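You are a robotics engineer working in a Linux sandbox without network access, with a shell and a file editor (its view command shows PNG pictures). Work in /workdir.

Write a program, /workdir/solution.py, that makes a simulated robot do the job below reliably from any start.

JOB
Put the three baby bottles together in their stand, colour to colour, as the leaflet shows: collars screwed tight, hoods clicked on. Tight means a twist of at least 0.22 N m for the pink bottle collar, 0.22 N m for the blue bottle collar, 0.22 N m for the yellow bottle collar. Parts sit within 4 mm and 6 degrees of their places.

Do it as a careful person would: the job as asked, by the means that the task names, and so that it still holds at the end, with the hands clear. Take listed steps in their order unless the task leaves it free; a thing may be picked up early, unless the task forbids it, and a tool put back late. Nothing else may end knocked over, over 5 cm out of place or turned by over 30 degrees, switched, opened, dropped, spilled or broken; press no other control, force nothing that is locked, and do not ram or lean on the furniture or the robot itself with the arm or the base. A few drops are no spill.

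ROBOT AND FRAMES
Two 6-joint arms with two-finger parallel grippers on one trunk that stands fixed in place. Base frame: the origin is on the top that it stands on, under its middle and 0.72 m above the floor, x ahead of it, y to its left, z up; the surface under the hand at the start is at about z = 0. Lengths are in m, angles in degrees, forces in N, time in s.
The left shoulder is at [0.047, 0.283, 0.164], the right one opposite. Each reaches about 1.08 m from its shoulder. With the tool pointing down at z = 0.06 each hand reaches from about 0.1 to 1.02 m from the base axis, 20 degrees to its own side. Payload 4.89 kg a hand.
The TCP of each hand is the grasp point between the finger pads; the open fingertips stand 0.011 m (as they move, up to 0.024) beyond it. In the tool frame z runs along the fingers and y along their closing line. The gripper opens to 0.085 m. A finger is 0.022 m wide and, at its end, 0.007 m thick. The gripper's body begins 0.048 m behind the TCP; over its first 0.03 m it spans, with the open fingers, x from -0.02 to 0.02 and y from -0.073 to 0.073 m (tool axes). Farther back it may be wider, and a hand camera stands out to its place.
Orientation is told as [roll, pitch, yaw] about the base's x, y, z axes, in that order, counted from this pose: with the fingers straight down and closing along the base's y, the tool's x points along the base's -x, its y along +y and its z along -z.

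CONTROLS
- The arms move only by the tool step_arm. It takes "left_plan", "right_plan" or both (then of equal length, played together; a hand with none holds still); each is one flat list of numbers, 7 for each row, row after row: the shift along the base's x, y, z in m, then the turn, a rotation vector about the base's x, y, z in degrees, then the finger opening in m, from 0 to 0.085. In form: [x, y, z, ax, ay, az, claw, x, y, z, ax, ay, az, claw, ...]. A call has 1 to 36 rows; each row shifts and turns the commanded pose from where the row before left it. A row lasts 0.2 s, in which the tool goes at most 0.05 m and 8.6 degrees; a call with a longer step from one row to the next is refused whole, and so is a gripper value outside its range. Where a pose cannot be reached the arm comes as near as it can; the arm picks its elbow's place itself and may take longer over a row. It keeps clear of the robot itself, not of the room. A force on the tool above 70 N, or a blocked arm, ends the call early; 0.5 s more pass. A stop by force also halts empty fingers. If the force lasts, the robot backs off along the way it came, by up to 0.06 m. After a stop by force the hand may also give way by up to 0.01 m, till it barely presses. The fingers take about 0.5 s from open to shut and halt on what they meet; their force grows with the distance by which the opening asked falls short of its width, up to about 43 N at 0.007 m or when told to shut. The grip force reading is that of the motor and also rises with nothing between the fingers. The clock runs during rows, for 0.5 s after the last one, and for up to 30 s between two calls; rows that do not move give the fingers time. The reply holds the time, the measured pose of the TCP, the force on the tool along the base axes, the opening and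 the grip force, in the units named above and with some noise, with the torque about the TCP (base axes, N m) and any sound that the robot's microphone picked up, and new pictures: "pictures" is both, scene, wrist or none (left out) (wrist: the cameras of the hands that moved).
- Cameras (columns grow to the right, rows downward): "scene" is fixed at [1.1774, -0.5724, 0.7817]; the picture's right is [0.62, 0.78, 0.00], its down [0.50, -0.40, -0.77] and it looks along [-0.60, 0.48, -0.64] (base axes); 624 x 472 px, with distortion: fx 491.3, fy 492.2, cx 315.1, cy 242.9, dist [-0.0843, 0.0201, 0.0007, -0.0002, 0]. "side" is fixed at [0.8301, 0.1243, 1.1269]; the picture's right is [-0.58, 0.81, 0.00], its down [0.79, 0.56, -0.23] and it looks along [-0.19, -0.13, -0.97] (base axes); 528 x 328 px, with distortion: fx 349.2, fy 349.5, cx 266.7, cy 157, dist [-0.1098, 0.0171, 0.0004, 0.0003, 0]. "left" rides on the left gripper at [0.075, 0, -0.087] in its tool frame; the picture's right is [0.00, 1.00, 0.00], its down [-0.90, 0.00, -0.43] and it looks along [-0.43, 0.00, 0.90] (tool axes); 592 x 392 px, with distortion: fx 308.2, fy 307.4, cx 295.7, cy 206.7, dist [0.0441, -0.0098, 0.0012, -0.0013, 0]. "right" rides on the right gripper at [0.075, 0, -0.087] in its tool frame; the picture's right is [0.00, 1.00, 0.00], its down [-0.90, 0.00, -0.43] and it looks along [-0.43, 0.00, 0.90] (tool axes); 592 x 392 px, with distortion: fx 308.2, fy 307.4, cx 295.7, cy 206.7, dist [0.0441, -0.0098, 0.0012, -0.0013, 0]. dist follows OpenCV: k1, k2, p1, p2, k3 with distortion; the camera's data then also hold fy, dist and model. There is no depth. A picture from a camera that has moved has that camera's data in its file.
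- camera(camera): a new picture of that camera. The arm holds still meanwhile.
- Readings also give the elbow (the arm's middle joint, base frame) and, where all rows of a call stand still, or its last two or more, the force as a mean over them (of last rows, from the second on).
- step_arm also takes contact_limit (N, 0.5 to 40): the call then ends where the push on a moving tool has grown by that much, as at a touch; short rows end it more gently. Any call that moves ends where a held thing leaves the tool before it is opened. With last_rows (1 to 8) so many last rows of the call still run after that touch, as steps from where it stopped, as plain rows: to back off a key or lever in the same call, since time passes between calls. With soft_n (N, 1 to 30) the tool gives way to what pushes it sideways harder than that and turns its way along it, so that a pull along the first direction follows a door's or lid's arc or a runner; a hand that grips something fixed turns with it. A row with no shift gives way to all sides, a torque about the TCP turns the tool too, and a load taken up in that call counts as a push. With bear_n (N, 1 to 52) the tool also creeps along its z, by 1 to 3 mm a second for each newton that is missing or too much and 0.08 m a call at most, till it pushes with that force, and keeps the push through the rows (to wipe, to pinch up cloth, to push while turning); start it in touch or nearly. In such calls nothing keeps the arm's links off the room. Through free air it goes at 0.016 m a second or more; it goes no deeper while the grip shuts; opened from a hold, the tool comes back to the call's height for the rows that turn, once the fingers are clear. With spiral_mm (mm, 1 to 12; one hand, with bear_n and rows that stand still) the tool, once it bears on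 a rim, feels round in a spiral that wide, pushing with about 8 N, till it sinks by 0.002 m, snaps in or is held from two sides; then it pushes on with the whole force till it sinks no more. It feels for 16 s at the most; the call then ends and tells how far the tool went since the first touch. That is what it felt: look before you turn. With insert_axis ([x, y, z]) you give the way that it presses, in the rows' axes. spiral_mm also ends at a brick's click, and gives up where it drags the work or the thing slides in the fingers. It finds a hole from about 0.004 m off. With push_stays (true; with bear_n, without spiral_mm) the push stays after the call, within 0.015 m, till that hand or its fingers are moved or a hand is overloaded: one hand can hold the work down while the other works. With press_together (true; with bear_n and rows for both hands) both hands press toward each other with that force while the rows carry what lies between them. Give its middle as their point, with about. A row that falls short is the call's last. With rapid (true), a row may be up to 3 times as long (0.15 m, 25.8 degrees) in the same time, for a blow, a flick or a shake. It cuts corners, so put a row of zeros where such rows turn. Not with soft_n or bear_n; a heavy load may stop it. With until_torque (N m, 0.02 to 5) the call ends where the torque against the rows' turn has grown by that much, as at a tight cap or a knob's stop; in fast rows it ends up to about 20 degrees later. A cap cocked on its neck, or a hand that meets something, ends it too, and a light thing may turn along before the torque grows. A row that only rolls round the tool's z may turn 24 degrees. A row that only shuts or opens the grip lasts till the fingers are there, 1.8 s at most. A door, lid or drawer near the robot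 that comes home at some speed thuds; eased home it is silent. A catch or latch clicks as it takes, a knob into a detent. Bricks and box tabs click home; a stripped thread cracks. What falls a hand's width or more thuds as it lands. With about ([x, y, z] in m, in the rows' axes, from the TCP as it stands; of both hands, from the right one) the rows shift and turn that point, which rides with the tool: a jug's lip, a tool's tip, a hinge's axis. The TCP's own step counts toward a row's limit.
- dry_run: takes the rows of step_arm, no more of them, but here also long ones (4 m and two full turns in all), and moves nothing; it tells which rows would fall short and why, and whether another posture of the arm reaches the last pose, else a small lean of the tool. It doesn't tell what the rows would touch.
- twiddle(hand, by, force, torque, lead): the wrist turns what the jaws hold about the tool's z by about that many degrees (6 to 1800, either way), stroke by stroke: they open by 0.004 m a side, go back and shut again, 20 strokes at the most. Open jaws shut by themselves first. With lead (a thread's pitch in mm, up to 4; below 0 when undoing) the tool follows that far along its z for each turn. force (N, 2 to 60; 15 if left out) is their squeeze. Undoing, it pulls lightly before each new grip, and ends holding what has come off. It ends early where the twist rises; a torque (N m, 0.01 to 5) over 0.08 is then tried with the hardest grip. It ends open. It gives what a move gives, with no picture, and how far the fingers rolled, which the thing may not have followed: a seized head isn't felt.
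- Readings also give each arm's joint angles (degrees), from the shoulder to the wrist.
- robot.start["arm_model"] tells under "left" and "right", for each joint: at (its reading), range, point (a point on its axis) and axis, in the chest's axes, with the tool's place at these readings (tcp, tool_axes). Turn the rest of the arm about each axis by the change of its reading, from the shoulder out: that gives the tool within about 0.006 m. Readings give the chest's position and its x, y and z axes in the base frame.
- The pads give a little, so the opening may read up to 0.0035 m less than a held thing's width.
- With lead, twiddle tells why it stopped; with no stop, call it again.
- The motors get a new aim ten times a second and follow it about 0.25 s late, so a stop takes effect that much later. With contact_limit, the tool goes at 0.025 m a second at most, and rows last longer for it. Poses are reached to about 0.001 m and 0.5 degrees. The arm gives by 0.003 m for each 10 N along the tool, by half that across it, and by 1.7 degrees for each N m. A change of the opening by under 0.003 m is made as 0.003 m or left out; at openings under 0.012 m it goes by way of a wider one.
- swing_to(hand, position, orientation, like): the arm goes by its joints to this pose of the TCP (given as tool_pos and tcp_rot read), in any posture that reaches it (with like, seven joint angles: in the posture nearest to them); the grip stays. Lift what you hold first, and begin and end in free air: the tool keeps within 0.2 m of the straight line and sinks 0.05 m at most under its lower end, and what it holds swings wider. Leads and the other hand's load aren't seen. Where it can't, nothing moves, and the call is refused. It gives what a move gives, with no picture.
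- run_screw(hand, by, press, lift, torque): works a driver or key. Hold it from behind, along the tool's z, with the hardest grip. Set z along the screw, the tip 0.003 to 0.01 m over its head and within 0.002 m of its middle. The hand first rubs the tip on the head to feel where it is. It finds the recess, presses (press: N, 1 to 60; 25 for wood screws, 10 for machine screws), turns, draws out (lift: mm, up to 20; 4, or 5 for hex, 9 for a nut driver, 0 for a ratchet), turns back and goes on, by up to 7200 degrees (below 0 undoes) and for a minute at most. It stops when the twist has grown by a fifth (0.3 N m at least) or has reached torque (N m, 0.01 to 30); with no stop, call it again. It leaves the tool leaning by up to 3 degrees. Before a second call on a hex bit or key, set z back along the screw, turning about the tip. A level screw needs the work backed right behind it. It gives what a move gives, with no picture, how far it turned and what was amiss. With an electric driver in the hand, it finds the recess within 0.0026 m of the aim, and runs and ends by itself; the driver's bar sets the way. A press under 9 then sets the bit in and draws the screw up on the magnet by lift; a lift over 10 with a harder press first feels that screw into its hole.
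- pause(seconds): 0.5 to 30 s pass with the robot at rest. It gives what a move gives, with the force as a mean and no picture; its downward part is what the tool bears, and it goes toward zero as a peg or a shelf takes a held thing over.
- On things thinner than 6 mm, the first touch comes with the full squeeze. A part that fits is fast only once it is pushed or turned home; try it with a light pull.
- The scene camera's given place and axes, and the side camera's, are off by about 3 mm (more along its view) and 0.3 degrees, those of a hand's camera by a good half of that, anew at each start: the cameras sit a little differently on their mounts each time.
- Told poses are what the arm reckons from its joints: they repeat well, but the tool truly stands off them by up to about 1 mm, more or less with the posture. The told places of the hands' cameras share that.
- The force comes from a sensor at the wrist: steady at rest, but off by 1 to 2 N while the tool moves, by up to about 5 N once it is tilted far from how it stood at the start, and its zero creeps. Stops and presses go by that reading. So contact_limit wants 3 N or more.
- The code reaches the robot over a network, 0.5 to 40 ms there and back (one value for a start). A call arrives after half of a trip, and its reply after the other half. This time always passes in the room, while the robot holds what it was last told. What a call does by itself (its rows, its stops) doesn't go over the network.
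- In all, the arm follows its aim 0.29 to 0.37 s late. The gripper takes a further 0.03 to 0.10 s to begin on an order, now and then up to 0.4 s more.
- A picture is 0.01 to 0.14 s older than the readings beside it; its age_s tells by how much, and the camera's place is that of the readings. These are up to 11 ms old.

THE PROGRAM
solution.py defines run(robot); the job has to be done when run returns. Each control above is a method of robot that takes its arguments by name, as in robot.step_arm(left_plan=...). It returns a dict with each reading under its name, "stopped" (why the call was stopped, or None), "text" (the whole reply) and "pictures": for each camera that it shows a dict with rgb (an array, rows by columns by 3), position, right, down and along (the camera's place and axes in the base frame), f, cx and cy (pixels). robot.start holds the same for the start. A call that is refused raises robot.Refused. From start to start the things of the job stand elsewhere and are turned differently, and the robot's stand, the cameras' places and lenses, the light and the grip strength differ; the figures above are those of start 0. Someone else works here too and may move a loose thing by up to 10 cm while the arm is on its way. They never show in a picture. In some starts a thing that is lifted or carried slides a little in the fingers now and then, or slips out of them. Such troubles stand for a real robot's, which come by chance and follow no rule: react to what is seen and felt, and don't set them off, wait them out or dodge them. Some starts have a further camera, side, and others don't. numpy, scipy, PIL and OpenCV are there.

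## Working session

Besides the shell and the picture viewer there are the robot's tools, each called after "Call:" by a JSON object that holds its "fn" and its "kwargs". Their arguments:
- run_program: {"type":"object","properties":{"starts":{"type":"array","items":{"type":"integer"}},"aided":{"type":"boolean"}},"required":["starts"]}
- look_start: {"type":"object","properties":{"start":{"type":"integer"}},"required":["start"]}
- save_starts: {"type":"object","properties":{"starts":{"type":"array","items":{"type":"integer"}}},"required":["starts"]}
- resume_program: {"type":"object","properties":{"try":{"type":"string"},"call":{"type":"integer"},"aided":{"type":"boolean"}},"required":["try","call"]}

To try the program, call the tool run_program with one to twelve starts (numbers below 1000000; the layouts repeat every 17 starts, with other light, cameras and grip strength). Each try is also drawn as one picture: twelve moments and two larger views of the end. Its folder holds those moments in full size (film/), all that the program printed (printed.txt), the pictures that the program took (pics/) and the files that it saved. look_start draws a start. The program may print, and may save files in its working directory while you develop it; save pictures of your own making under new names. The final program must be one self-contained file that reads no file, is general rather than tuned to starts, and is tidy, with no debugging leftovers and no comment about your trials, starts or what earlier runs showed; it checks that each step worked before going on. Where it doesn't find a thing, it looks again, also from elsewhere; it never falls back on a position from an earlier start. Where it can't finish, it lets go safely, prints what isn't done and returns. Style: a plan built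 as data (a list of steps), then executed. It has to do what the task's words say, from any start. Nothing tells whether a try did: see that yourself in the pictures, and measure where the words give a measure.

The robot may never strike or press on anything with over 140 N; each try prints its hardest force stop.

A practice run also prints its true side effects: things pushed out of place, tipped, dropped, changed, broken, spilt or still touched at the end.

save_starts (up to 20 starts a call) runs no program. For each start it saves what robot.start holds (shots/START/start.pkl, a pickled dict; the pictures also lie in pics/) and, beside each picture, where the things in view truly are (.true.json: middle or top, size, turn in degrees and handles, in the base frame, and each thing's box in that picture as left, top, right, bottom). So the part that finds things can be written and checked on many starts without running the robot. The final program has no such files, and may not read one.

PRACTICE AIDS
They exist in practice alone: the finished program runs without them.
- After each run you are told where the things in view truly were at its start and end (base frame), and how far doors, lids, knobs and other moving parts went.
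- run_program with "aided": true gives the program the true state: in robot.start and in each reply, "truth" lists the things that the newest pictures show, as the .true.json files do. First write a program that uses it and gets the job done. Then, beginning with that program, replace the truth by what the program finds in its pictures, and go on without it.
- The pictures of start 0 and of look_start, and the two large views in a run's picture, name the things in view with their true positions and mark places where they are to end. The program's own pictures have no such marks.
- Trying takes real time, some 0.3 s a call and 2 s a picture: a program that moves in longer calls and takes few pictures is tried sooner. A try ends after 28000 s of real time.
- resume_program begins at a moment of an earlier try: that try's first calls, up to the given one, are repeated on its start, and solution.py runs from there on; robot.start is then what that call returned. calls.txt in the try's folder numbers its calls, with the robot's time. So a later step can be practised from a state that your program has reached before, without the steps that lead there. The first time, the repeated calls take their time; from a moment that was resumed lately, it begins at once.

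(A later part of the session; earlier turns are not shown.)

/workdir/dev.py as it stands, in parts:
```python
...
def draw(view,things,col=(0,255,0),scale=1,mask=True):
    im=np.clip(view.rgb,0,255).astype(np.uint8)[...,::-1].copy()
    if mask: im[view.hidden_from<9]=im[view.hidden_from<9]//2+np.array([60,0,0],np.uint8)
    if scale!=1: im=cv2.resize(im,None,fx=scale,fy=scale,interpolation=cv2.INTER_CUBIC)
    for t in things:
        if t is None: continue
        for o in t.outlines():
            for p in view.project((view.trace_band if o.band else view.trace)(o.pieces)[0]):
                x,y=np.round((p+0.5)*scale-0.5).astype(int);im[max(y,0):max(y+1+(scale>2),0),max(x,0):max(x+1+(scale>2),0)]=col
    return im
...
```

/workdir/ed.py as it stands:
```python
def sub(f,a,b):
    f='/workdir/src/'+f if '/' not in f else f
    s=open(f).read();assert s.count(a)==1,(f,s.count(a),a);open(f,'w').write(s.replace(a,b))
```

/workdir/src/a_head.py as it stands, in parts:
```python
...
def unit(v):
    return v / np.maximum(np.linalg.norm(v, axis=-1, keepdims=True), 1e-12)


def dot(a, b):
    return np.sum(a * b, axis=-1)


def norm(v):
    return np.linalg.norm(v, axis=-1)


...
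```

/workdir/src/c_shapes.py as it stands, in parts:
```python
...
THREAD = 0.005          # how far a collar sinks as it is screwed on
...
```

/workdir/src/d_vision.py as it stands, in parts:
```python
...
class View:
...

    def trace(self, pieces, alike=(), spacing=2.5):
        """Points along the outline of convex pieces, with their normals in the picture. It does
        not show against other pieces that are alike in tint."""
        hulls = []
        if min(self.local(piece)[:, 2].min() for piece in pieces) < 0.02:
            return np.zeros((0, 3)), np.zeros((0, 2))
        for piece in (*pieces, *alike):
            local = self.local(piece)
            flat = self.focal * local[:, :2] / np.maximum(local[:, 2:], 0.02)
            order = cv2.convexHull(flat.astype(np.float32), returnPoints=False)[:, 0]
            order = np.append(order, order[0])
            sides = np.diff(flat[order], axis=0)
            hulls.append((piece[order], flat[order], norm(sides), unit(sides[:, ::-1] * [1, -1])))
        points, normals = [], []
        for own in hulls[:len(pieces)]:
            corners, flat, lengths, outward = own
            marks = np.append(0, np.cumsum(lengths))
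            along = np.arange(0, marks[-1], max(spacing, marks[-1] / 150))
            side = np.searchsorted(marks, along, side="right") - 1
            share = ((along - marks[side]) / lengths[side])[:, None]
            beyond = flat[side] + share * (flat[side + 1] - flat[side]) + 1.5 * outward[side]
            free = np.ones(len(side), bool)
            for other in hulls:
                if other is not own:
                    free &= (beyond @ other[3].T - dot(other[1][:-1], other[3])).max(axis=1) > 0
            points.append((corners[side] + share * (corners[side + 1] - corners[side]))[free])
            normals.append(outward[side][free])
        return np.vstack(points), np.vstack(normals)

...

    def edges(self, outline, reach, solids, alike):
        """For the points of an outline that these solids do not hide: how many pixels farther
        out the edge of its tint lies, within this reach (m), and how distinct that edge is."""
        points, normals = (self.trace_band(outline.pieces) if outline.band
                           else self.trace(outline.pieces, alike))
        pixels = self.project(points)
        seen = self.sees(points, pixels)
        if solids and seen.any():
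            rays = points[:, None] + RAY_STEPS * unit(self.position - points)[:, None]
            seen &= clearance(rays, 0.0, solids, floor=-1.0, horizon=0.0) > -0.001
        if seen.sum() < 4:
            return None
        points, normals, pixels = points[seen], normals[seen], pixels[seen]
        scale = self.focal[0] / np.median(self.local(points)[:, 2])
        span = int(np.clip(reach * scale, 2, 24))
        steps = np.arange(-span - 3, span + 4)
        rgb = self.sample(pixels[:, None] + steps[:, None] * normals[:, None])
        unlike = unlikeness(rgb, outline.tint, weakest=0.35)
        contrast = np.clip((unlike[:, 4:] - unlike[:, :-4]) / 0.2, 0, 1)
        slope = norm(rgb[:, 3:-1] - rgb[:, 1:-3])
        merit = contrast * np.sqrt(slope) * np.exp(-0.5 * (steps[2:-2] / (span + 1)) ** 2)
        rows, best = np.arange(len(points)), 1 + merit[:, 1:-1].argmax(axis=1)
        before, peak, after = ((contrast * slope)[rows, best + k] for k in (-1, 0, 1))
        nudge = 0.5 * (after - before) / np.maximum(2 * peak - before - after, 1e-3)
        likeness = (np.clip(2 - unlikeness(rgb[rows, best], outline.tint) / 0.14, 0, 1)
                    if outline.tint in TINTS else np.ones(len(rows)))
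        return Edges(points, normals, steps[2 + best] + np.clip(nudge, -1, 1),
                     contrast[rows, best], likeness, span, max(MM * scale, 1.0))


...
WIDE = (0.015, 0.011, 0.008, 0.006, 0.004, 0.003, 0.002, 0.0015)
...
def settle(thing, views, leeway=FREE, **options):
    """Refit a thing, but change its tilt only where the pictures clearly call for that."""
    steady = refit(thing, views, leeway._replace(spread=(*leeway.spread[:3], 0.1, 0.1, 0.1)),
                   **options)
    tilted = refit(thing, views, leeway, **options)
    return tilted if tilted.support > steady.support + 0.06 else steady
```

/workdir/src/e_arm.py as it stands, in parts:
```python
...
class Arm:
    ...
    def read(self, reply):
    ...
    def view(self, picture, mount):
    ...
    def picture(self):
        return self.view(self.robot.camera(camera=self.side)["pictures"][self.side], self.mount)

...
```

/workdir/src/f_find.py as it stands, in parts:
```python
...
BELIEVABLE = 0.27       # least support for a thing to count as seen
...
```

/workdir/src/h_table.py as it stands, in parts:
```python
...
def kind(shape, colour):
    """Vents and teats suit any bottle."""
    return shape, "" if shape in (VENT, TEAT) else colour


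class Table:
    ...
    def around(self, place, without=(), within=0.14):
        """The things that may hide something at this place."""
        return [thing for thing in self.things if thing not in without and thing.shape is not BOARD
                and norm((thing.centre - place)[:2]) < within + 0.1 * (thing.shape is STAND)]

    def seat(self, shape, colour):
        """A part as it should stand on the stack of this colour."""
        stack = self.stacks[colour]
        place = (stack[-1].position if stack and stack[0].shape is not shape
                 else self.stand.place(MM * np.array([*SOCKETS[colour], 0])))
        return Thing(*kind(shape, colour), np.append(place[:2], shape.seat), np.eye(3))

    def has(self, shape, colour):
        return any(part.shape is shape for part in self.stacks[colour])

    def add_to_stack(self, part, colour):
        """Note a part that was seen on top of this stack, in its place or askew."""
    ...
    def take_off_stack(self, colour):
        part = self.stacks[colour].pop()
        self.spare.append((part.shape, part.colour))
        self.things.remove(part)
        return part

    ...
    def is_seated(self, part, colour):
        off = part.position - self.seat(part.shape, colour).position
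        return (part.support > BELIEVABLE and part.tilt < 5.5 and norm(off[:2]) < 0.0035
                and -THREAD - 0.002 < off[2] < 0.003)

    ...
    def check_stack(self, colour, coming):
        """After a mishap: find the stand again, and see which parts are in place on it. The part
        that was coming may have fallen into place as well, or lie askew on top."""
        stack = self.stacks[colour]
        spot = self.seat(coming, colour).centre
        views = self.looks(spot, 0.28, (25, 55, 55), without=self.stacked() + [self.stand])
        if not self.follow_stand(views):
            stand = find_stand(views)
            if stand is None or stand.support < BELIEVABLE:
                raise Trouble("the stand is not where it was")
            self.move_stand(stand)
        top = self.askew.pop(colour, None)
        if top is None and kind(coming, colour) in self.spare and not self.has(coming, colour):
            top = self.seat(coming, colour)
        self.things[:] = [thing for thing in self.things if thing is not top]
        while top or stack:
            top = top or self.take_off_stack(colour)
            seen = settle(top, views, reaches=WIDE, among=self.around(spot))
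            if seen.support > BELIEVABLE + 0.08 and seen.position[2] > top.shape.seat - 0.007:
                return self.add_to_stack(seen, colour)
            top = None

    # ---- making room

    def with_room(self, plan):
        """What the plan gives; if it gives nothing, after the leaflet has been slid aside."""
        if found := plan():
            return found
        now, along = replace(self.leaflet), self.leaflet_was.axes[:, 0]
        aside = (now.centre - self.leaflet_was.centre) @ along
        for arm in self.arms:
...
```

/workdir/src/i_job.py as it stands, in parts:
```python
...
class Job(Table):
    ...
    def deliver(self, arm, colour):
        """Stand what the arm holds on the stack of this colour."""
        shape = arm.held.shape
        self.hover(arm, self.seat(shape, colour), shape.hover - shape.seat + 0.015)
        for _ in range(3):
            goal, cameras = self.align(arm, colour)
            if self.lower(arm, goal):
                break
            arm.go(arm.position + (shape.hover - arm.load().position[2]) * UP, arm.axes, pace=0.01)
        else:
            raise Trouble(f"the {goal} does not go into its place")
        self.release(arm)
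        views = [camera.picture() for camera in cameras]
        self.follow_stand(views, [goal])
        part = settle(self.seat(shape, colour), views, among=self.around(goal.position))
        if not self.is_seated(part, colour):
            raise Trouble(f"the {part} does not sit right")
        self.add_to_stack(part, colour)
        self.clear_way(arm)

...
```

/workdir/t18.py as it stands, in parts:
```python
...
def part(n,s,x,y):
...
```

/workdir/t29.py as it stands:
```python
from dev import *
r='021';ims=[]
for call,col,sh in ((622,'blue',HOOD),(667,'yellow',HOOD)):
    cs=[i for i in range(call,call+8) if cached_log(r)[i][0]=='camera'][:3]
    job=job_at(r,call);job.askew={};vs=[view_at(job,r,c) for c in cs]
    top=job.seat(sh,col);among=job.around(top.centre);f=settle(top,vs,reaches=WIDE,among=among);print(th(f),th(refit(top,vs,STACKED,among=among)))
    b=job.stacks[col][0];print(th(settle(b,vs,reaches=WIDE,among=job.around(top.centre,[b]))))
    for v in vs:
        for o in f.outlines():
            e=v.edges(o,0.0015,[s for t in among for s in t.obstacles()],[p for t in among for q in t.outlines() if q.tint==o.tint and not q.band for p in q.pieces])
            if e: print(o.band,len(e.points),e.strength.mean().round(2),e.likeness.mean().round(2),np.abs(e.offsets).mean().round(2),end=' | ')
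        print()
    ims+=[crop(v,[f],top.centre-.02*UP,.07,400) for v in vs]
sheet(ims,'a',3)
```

View /workdir/v/a.png

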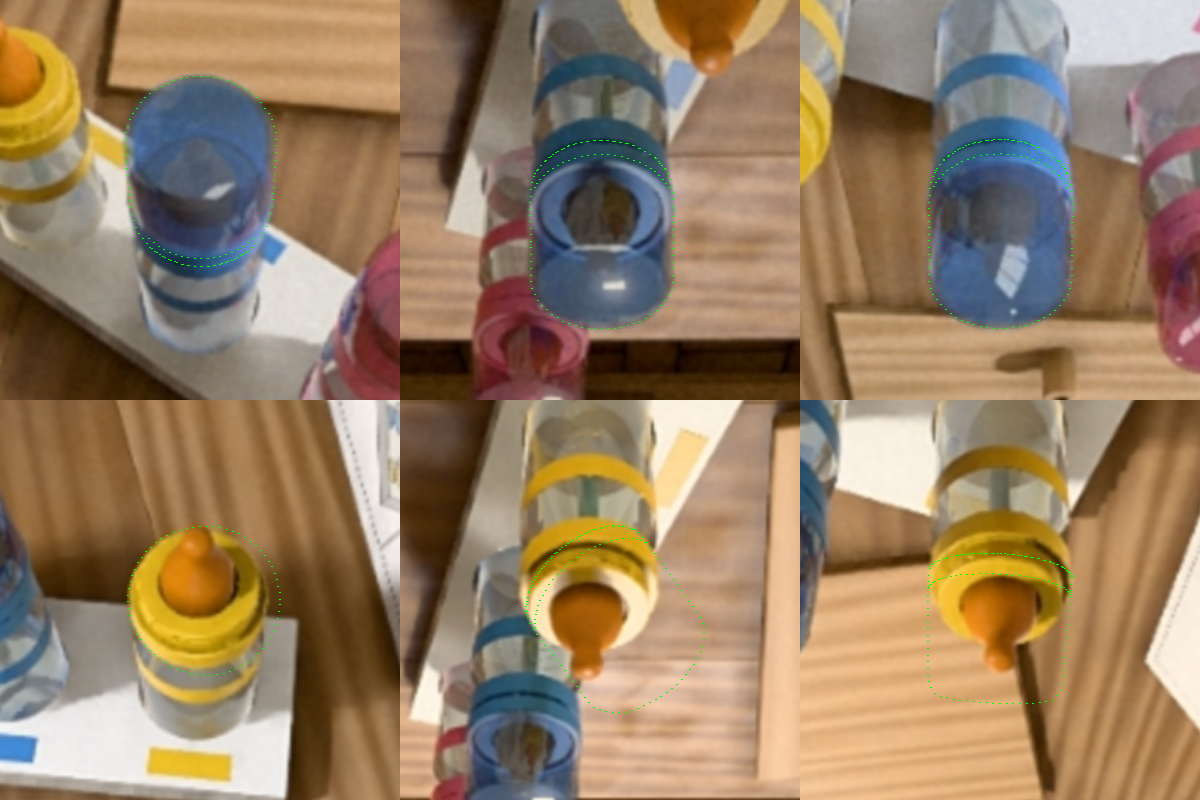

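```bash
cd /workdir && python3 - <<'EOF'
from ed import sub
s=open('src/d_vision.py').read()
a=s.index("    def trace(self");b=s.index("    def edges(")
s=s[:a]+'''    def flatten(self, points):
        """Places in a picture without distortion."""
        local = self.local(points)
        return self.focal * local[..., :2] / np.maximum(local[..., 2:], 0.02)

    def hull(self, piece):
        """The corners of a convex piece's outline, in space and in the picture, and its sides."""
        flat = self.flatten(piece)
        order = cv2.convexHull(flat.astype(np.float32), returnPoints=False)[:, 0]
        order = np.append(order, order[0])
        sides = np.diff(flat[order], axis=0)
        return piece[order], flat[order[:-1]], norm(sides), unit(sides[:, ::-1] * [1, -1])

    def trace_piece(self, piece):
        corners, _, lengths, outward = self.hull(piece)
        marks = np.append(0, np.cumsum(lengths))
        along = np.arange(0, marks[-1], max(2.5, marks[-1] / 150))
        side = np.searchsorted(marks, along, side="right") - 1
        share = ((along - marks[side]) / lengths[side])[:, None]
        return corners[side] + share * (corners[side + 1] - corners[side]), outward[side]

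    def trace_band(self, rims):
        facing = dot(unit(rims - rims.mean(axis=1, keepdims=True)), unit(self.position - rims))
        flat = self.flatten(rims)
        normals = unit(np.roll(flat, 1, axis=1) - np.roll(flat, -1, axis=1))[..., ::-1] * [1, -1]
        widths = dot(normals, flat - flat[::-1])
        shows = (facing > 0.05) & (np.abs(widths) > 2)
        return rims[shows], (normals * np.sign(widths)[..., None])[shows]

    def trace(self, outline, alike=()):
        """Points along an outline, with their normals in the picture. It does not show against
        its own pieces, or against others that are alike in tint."""
        if outline.band:
            points, normals = self.trace_band(np.array(outline.pieces))
        else:
            points, normals = map(np.vstack, zip(*map(self.trace_piece, outline.pieces)))
            alike = [*outline.pieces, *alike]
        beyond = self.flatten(points) + 1.5 * normals
        shows = np.full(len(points), self.local(np.vstack(outline.pieces))[:, 2].min() > 0.02)
        for _, corners, _, outward in map(self.hull, alike):
            shows &= (beyond @ outward.T > dot(corners, outward)).any(axis=1)
        return points[shows], normals[shows]

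'''+s[b:]
open('src/d_vision.py','w').write(s)
sub('d_vision.py','''(self.trace_band(outline.pieces) if outline.band
                           else self.trace(outline.pieces, alike))''','self.trace(outline, alike)')
s=open('dev.py').read().replace("(view.trace_band if o.band else view.trace)(o.pieces)","view.trace(o)");open('dev.py','w').write(s)
s=open('src/h_table.py').read()
a=s.index("        top = self.askew.pop(colour, None)");b=s.index("    # ---- making room")
s=s[:a]+'''        top = self.askew.pop(colour, None)
        if top is None and kind(coming, colour) in self.spare and not self.has(coming, colour):
            top = self.seat(coming, colour)
        self.things[:] = [thing for thing in self.things if thing is not top]
        if top:
            seen = settle(top, views, reaches=WIDE, among=self.around(spot))
            if seen.support > BELIEVABLE + 0.1 and seen.position[2] > top.shape.seat - 0.007:
                return self.add_to_stack(seen, colour)
        while stack:
            top = self.take_off_stack(colour)
            seen = settle(top, views, reaches=WIDE, among=self.around(spot))
            if seen.support > BELIEVABLE / 2:
                return self.add_to_stack(seen if seen.support > BELIEVABLE else top, colour)

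'''+s[b:]
open('src/h_table.py','w').write(s)
sub('h_table.py','''        return (part.support > BELIEVABLE and part.tilt < 5.5 and norm(off[:2]) < 0.0035
                and -THREAD - 0.002 < off[2] < 0.003)''','''        return part.tilt < 5.5 and norm(off[:2]) < 0.0035 and -THREAD - 0.002 < off[2] < 0.003''')
sub('i_job.py','''        if not self.is_seated(part, colour):''','''        if part.support < BELIEVABLE or not self.is_seated(part, colour):''')
EOF
python3 t29.py; python3 t26.py 021 bottle hood| cut -c1-30; sh mk.sh
```

```text
blue hood [469.3, 25.4, 104.0] t0.0 s0.64 blue hood [469.2, 25.3, 104.8] t0.0 s0.63
blue closed bottle [469.2, 25.2, 4.7] t0.0 s0.19
False 60 0.89 0.82 0.79 | 
False 62 1.0 0.71 0.55 | 
False 63 1.0 0.87 0.59 | 
yellow hood [391.2, 62.3, 83.7] t0.0 s0.38 yellow hood [390.4, 56.7, 105.0] t0.0 s0.13
yellow closed bottle [390.1, 53.4, 5.7] t0.0 s0.55
False 76 0.95 0.82 0.98 | True 26 1.0 1.0 1.1 | 
False 70 0.34 0.16 1.97 | True 48 0.29 0.27 2.16 | 
False 67 0.61 0.67 1.56 | True 33 0.75 0.83 0.9 | 
Traceback (most recent call last):
  File "/workdir/t26.py", line 11, in <module>
    among=job.around(g.centre);lw=Job.in_hand_leeway(arm)._replace(spread=(.005,.001,.005,1,10,1))
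                                  ^^^^^^^^^^^^^^^^^^
AttributeError: type object 'Job' has no attribute 'in_hand_leeway'
```

Call:
{"fn": "run_program", "kwargs": {"starts": [0,5,11], "aided": true}}

```text
start 0: the program ran to its end; ended at 1163 s after 567 calls; force stops 0; side effects: none; picture: runs/022_start0/film.png
truly, at the start (base frame, m): bottle stand middle [0.473, 0.02, 0.011], turned 161.0 degrees; pink feeding bottle middle [0.473, -0.199, 0.059], turned -100.0 degrees; vent tube middle [0.661, -0.378, 0.04], turned 15.0 degrees; bottle teat middle [0.594, -0.436, 0.023], turned 162.0 degrees; blue feeding bottle middle [0.437, -0.5, 0.024], turned -177.0 degrees; vent tube middle [0.57, -0.228, 0.021], turned 71.0 degrees; bottle teat middle [0.565, -0.306, 0.027], turned 126.0 degrees; yellow feeding bottle middle [0.413, -0.305, 0.059], turned 90.0 degrees; vent tube middle [0.496, -0.272, 0.021], turned 77.0 degrees; bottle teat middle [0.64, -0.231, 0.027], turned 108.0 degrees; pink bottle collar middle [0.529, 0.252, 0.02], turned 41.0 degrees; pink bottle hood middle [0.36, 0.375, 0.027], turned 87.0 degrees; blue bottle collar middle [0.529, 0.336, 0.02], turned -175.0 degrees; blue bottle hood middle [0.449, 0.282, 0.031], turned 180.0 degrees; yellow bottle collar middle [0.662, 0.277, 0.016], turned 39.0 degrees; yellow bottle hood middle [0.513, 0.409, 0.026], turned 167.0 degrees
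truly, at the end (base frame, m): bottle stand middle [0.472, 0.02, 0.011], turned 161.0 degrees; pink feeding bottle middle [0.551, -0.012, 0.054], turned 104.0 degrees; vent tube middle [0.551, -0.011, 0.078], turned -134.0 degrees; bottle teat middle [0.39, 0.041, 0.122], turned 136.0 degrees; blue feeding bottle middle [0.47, 0.013, 0.054], turned 119.0 degrees; vent tube middle [0.47, 0.014, 0.078], turned -11.0 degrees; bottle teat middle [0.471, 0.014, 0.122], turned -9.0 degrees; yellow feeding bottle middle [0.391, 0.042, 0.054], turned -48.0 degrees; vent tube middle [0.391, 0.041, 0.078], turned 160.0 degrees; bottle teat middle [0.55, -0.011, 0.122], turned -51.0 degrees; pink bottle collar middle [0.551, -0.012, 0.102], turned -61.0 degrees; pink bottle hood middle [0.551, -0.012, 0.125], turned -1.0 degrees; blue bottle collar middle [0.47, 0.013, 0.102], turned 173.0 degrees; blue bottle hood middle [0.47, 0.013, 0.125], turned 149.0 degrees; yellow bottle collar middle [0.391, 0.042, 0.102], turned -53.0 degrees; yellow bottle hood middle [0.391, 0.042, 0.125], turned 96.0 degrees
put bottle (blue): the right arm finds no free way
pink collar: 0.68 N m
tighten closed bottle (blue): the fingers met something on their way to the blue closed bottle
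yellow collar: 0.37 N m
blue collar: 0.44 N m
all three bottles are assembled

start 5: the program ran to its end; ended at 962 s after 507 calls; force stops 0; side effects: feeds collar2 is still touched; picture: runs/022_start5/film.png
truly, at the start (base frame, m): bottle stand middle [0.439, -0.03, 0.011], turned 82.0 degrees; pink feeding bottle middle [0.369, -0.215, 0.059], turned 133.0 degrees; vent tube middle [0.377, -0.385, 0.021], turned -17.0 degrees; bottle teat middle [0.584, -0.396, 0.027], turned 92.0 degrees; blue feeding bottle middle [0.566, -0.33, 0.059], turned 175.0 degrees; vent tube middle [0.491, -0.318, 0.05], turned 92.0 degrees; bottle teat middle [0.646, -0.384, 0.021], turned -151.0 degrees; yellow feeding bottle middle [0.391, -0.322, 0.059], turned 92.0 degrees; vent tube middle [0.513, -0.243, 0.021], turned -31.0 degrees; bottle teat middle [0.635, -0.184, 0.021], turned -84.0 degrees; pink bottle collar middle [0.503, 0.401, 0.015], turned 52.0 degrees; pink bottle hood middle [0.351, 0.244, 0.027], turned -82.0 degrees; blue bottle collar middle [0.588, 0.374, 0.02], turned 49.0 degrees; blue bottle hood middle [0.47, 0.252, 0.031], turned -36.0 degrees; yellow bottle collar middle [0.609, 0.224, 0.02], turned 65.0 degrees; yellow bottle hood middle [0.415, 0.36, 0.031], turned -179.0 degrees
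truly, at the end (base frame, m): bottle stand middle [0.439, -0.03, 0.011], turned 82.0 degrees; pink feeding bottle middle [0.423, -0.113, 0.054], turned -29.0 degrees; vent tube middle [0.444, 0.055, 0.146], turned -65.0 degrees; bottle teat middle [0.423, -0.114, 0.122], turned -39.0 degrees; blue feeding bottle middle [0.434, -0.03, 0.054], turned -123.0 degrees; vent tube middle [0.423, -0.114, 0.078], turned -60.0 degrees; bottle teat middle [0.435, -0.031, 0.122], turned -40.0 degrees; yellow feeding bottle middle [0.443, 0.055, 0.122], turned 63.0 degrees; vent tube middle [0.435, -0.031, 0.078], turned -122.0 degrees; bottle teat middle [0.444, 0.055, 0.19], turned -112.0 degrees; pink bottle collar middle [0.423, -0.113, 0.102], turned -80.0 degrees; pink bottle hood middle [0.351, 0.244, 0.027], turned -82.0 degrees; blue bottle collar middle [0.434, -0.03, 0.102], turned -156.0 degrees; blue bottle hood middle [0.47, 0.252, 0.031], turned -36.0 degrees; yellow bottle collar middle [0.443, 0.055, 0.175], turned 27.0 degrees; yellow bottle hood middle [0.415, 0.36, 0.031], turned -179.0 degrees
put collar (pink): the pink collar has been moved
blue collar: 0.49 N m
put collar (yellow): the yellow collar does not sit right
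pink collar: 0.71 N m
put collar (yellow): the teat is not in its place
put collar (yellow): there is no place to put the yellow collar down
put collar (yellow): there is no place to put the yellow collar down
put collar (yellow): there is no place to put the yellow collar down
put collar (yellow): there is no place to put the yellow collar down
put hood (pink): there is no place to put the yellow collar down
put hood (blue): there is no place to put the yellow collar down
put hood (pink): there is no place to put the yellow collar down
put hood (blue): there is no place to put the yellow collar down
put hood (pink): there is no place to put the yellow collar down
put hood (blue): there is no place to put the yellow collar down
put hood (pink): there is no place to put the yellow collar down
put hood (blue): there is no place to put the yellow collar down
put hood (pink): there is no place to put the yellow collar down
put hood (blue): there is no place to put the yellow collar down
put hood (pink): there is no place to put the yellow collar down
put hood (blue): there is no place to put the yellow collar down
stopped: there is no place to put the yellow collar down
not done: put collar (yellow), screw collar (yellow), tighten closed bottle (yellow), put hood (pink), press hood (pink), put hood (blue), press hood (blue), put hood (yellow), press hood (yellow)

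start 11: the program ran to its end; ended at 786 s after 387 calls; force stops 0; side effects: none; picture: runs/022_start11/film.png
truly, at the start (base frame, m): bottle stand middle [0.377, 0.061, 0.011], turned 140.0 degrees; pink feeding bottle middle [0.269, -0.011, 0.059], turned -68.0 degrees; vent tube middle [0.177, -0.162, 0.05], turned 47.0 degrees; bottle teat middle [0.217, -0.21, 0.027], turned 178.0 degrees; blue feeding bottle middle [0.082, -0.094, 0.059], turned -135.0 degrees; vent tube middle [0.233, -0.102, 0.05], turned 47.0 degrees; bottle teat middle [0.3, -0.128, 0.027], turned -161.0 degrees; yellow feeding bottle middle [0.144, -0.008, 0.059], turned -142.0 degrees; vent tube middle [0.265, -0.173, 0.021], turned 49.0 degrees; bottle teat middle [0.212, 0.061, 0.027], turned 14.0 degrees; pink bottle collar middle [0.702, 0.238, 0.02], turned 45.0 degrees; pink bottle hood middle [0.571, 0.42, 0.028], turned 170.0 degrees; blue bottle collar middle [0.736, 0.349, 0.02], turned -113.0 degrees; blue bottle hood middle [0.614, 0.294, 0.031], turned -149.0 degrees; yellow bottle collar middle [0.671, 0.128, 0.02], turned -37.0 degrees; yellow bottle hood middle [0.668, 0.388, 0.031], turned 45.0 degrees
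truly, at the end (base frame, m): bottle stand middle [0.377, 0.062, 0.011], turned 140.0 degrees; pink feeding bottle middle [0.437, 0.003, 0.054], turned 128.0 degrees; vent tube middle [0.177, -0.162, 0.05], turned 47.0 degrees; bottle teat middle [0.217, -0.21, 0.027], turned 178.0 degrees; blue feeding bottle middle [0.373, 0.058, 0.054], turned -127.0 degrees; vent tube middle [0.437, 0.003, 0.078], turned -145.0 degrees; bottle teat middle [0.437, 0.003, 0.122], turned 33.0 degrees; yellow feeding bottle middle [0.308, 0.113, 0.054], turned -172.0 degrees; vent tube middle [0.267, -0.171, 0.021], turned 49.0 degrees; bottle teat middle [0.212, 0.061, 0.027], turned 14.0 degrees; pink bottle collar middle [0.437, 0.003, 0.102], turned -27.0 degrees; pink bottle hood middle [0.437, 0.003, 0.125], turned -7.0 degrees; blue bottle collar middle [0.736, 0.349, 0.02], turned -113.0 degrees; blue bottle hood middle [0.614, 0.294, 0.031], turned -149.0 degrees; yellow bottle collar middle [0.671, 0.128, 0.02], turned -37.0 degrees; yellow bottle hood middle [0.668, 0.388, 0.031], turned 45.0 degrees
put vent (blue): the left arm did not arrive: None
put vent (yellow): the left arm did not arrive: None
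put vent (blue): the left arm did not arrive: None
put vent (yellow): the left arm did not arrive: None
put vent (blue): the left arm did not arrive: None
put vent (yellow): the left arm did not arrive: None
put vent (blue): the left arm did not arrive: None
put vent (yellow): the left arm did not arrive: None
put vent (blue): the left arm did not arrive: None
put vent (yellow): the left arm did not arrive: None
put vent (blue): the left arm did not arrive: None
put vent (yellow): the left arm did not arrive: None
put teat (pink): the left arm finds no free way
pink collar: 0.36 N m
not done: put vent (blue), put vent (yellow), put teat (blue), put teat (yellow), put collar (blue), screw collar (blue), tighten closed bottle (blue), put collar (yellow), screw collar (yellow), tighten closed bottle (yellow), put hood (blue), press hood (blue), put hood (yellow), press hood (yellow)
```

```bash
cd /workdir; ls runs | tail -4
```

```text
021_start2
022_start0
022_start11
022_start5
```

```bash
cd /workdir && ls && wc -l src/*
```

```text
build.py
colstat.py
dev.py
dev_close.py
dev_log.py
dev_state.py
dev_survey.py
dev_swing.py
dev_trace.py
ed.py
lib0.py
mk.sh
mkscenes.py
mont.py
pics
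runs
shots
solution.py
src
start0
t10.py
t11.py
t12.py
t13.py
t14.py
t15.py
t16.py
t17.py
t18.py
t19.py
t2.py
t20.py
t21.py
t22.py
t23.py
t24.py
t25.py
t26.py
t27.py
t28.py
t29.py
t3.py
t4.py
t5.py
t6.py
t7.py
t8.py
t9.py
t_kin.py
v
vis0.py
  160 src/a_head.py
  138 src/b_kin.py
  186 src/c_shapes.py
  341 src/d_vision.py
  250 src/e_arm.py
  132 src/f_find.py
  192 src/g_grasp.py
  269 src/h_table.py
  361 src/i_job.py
 2029 total
```

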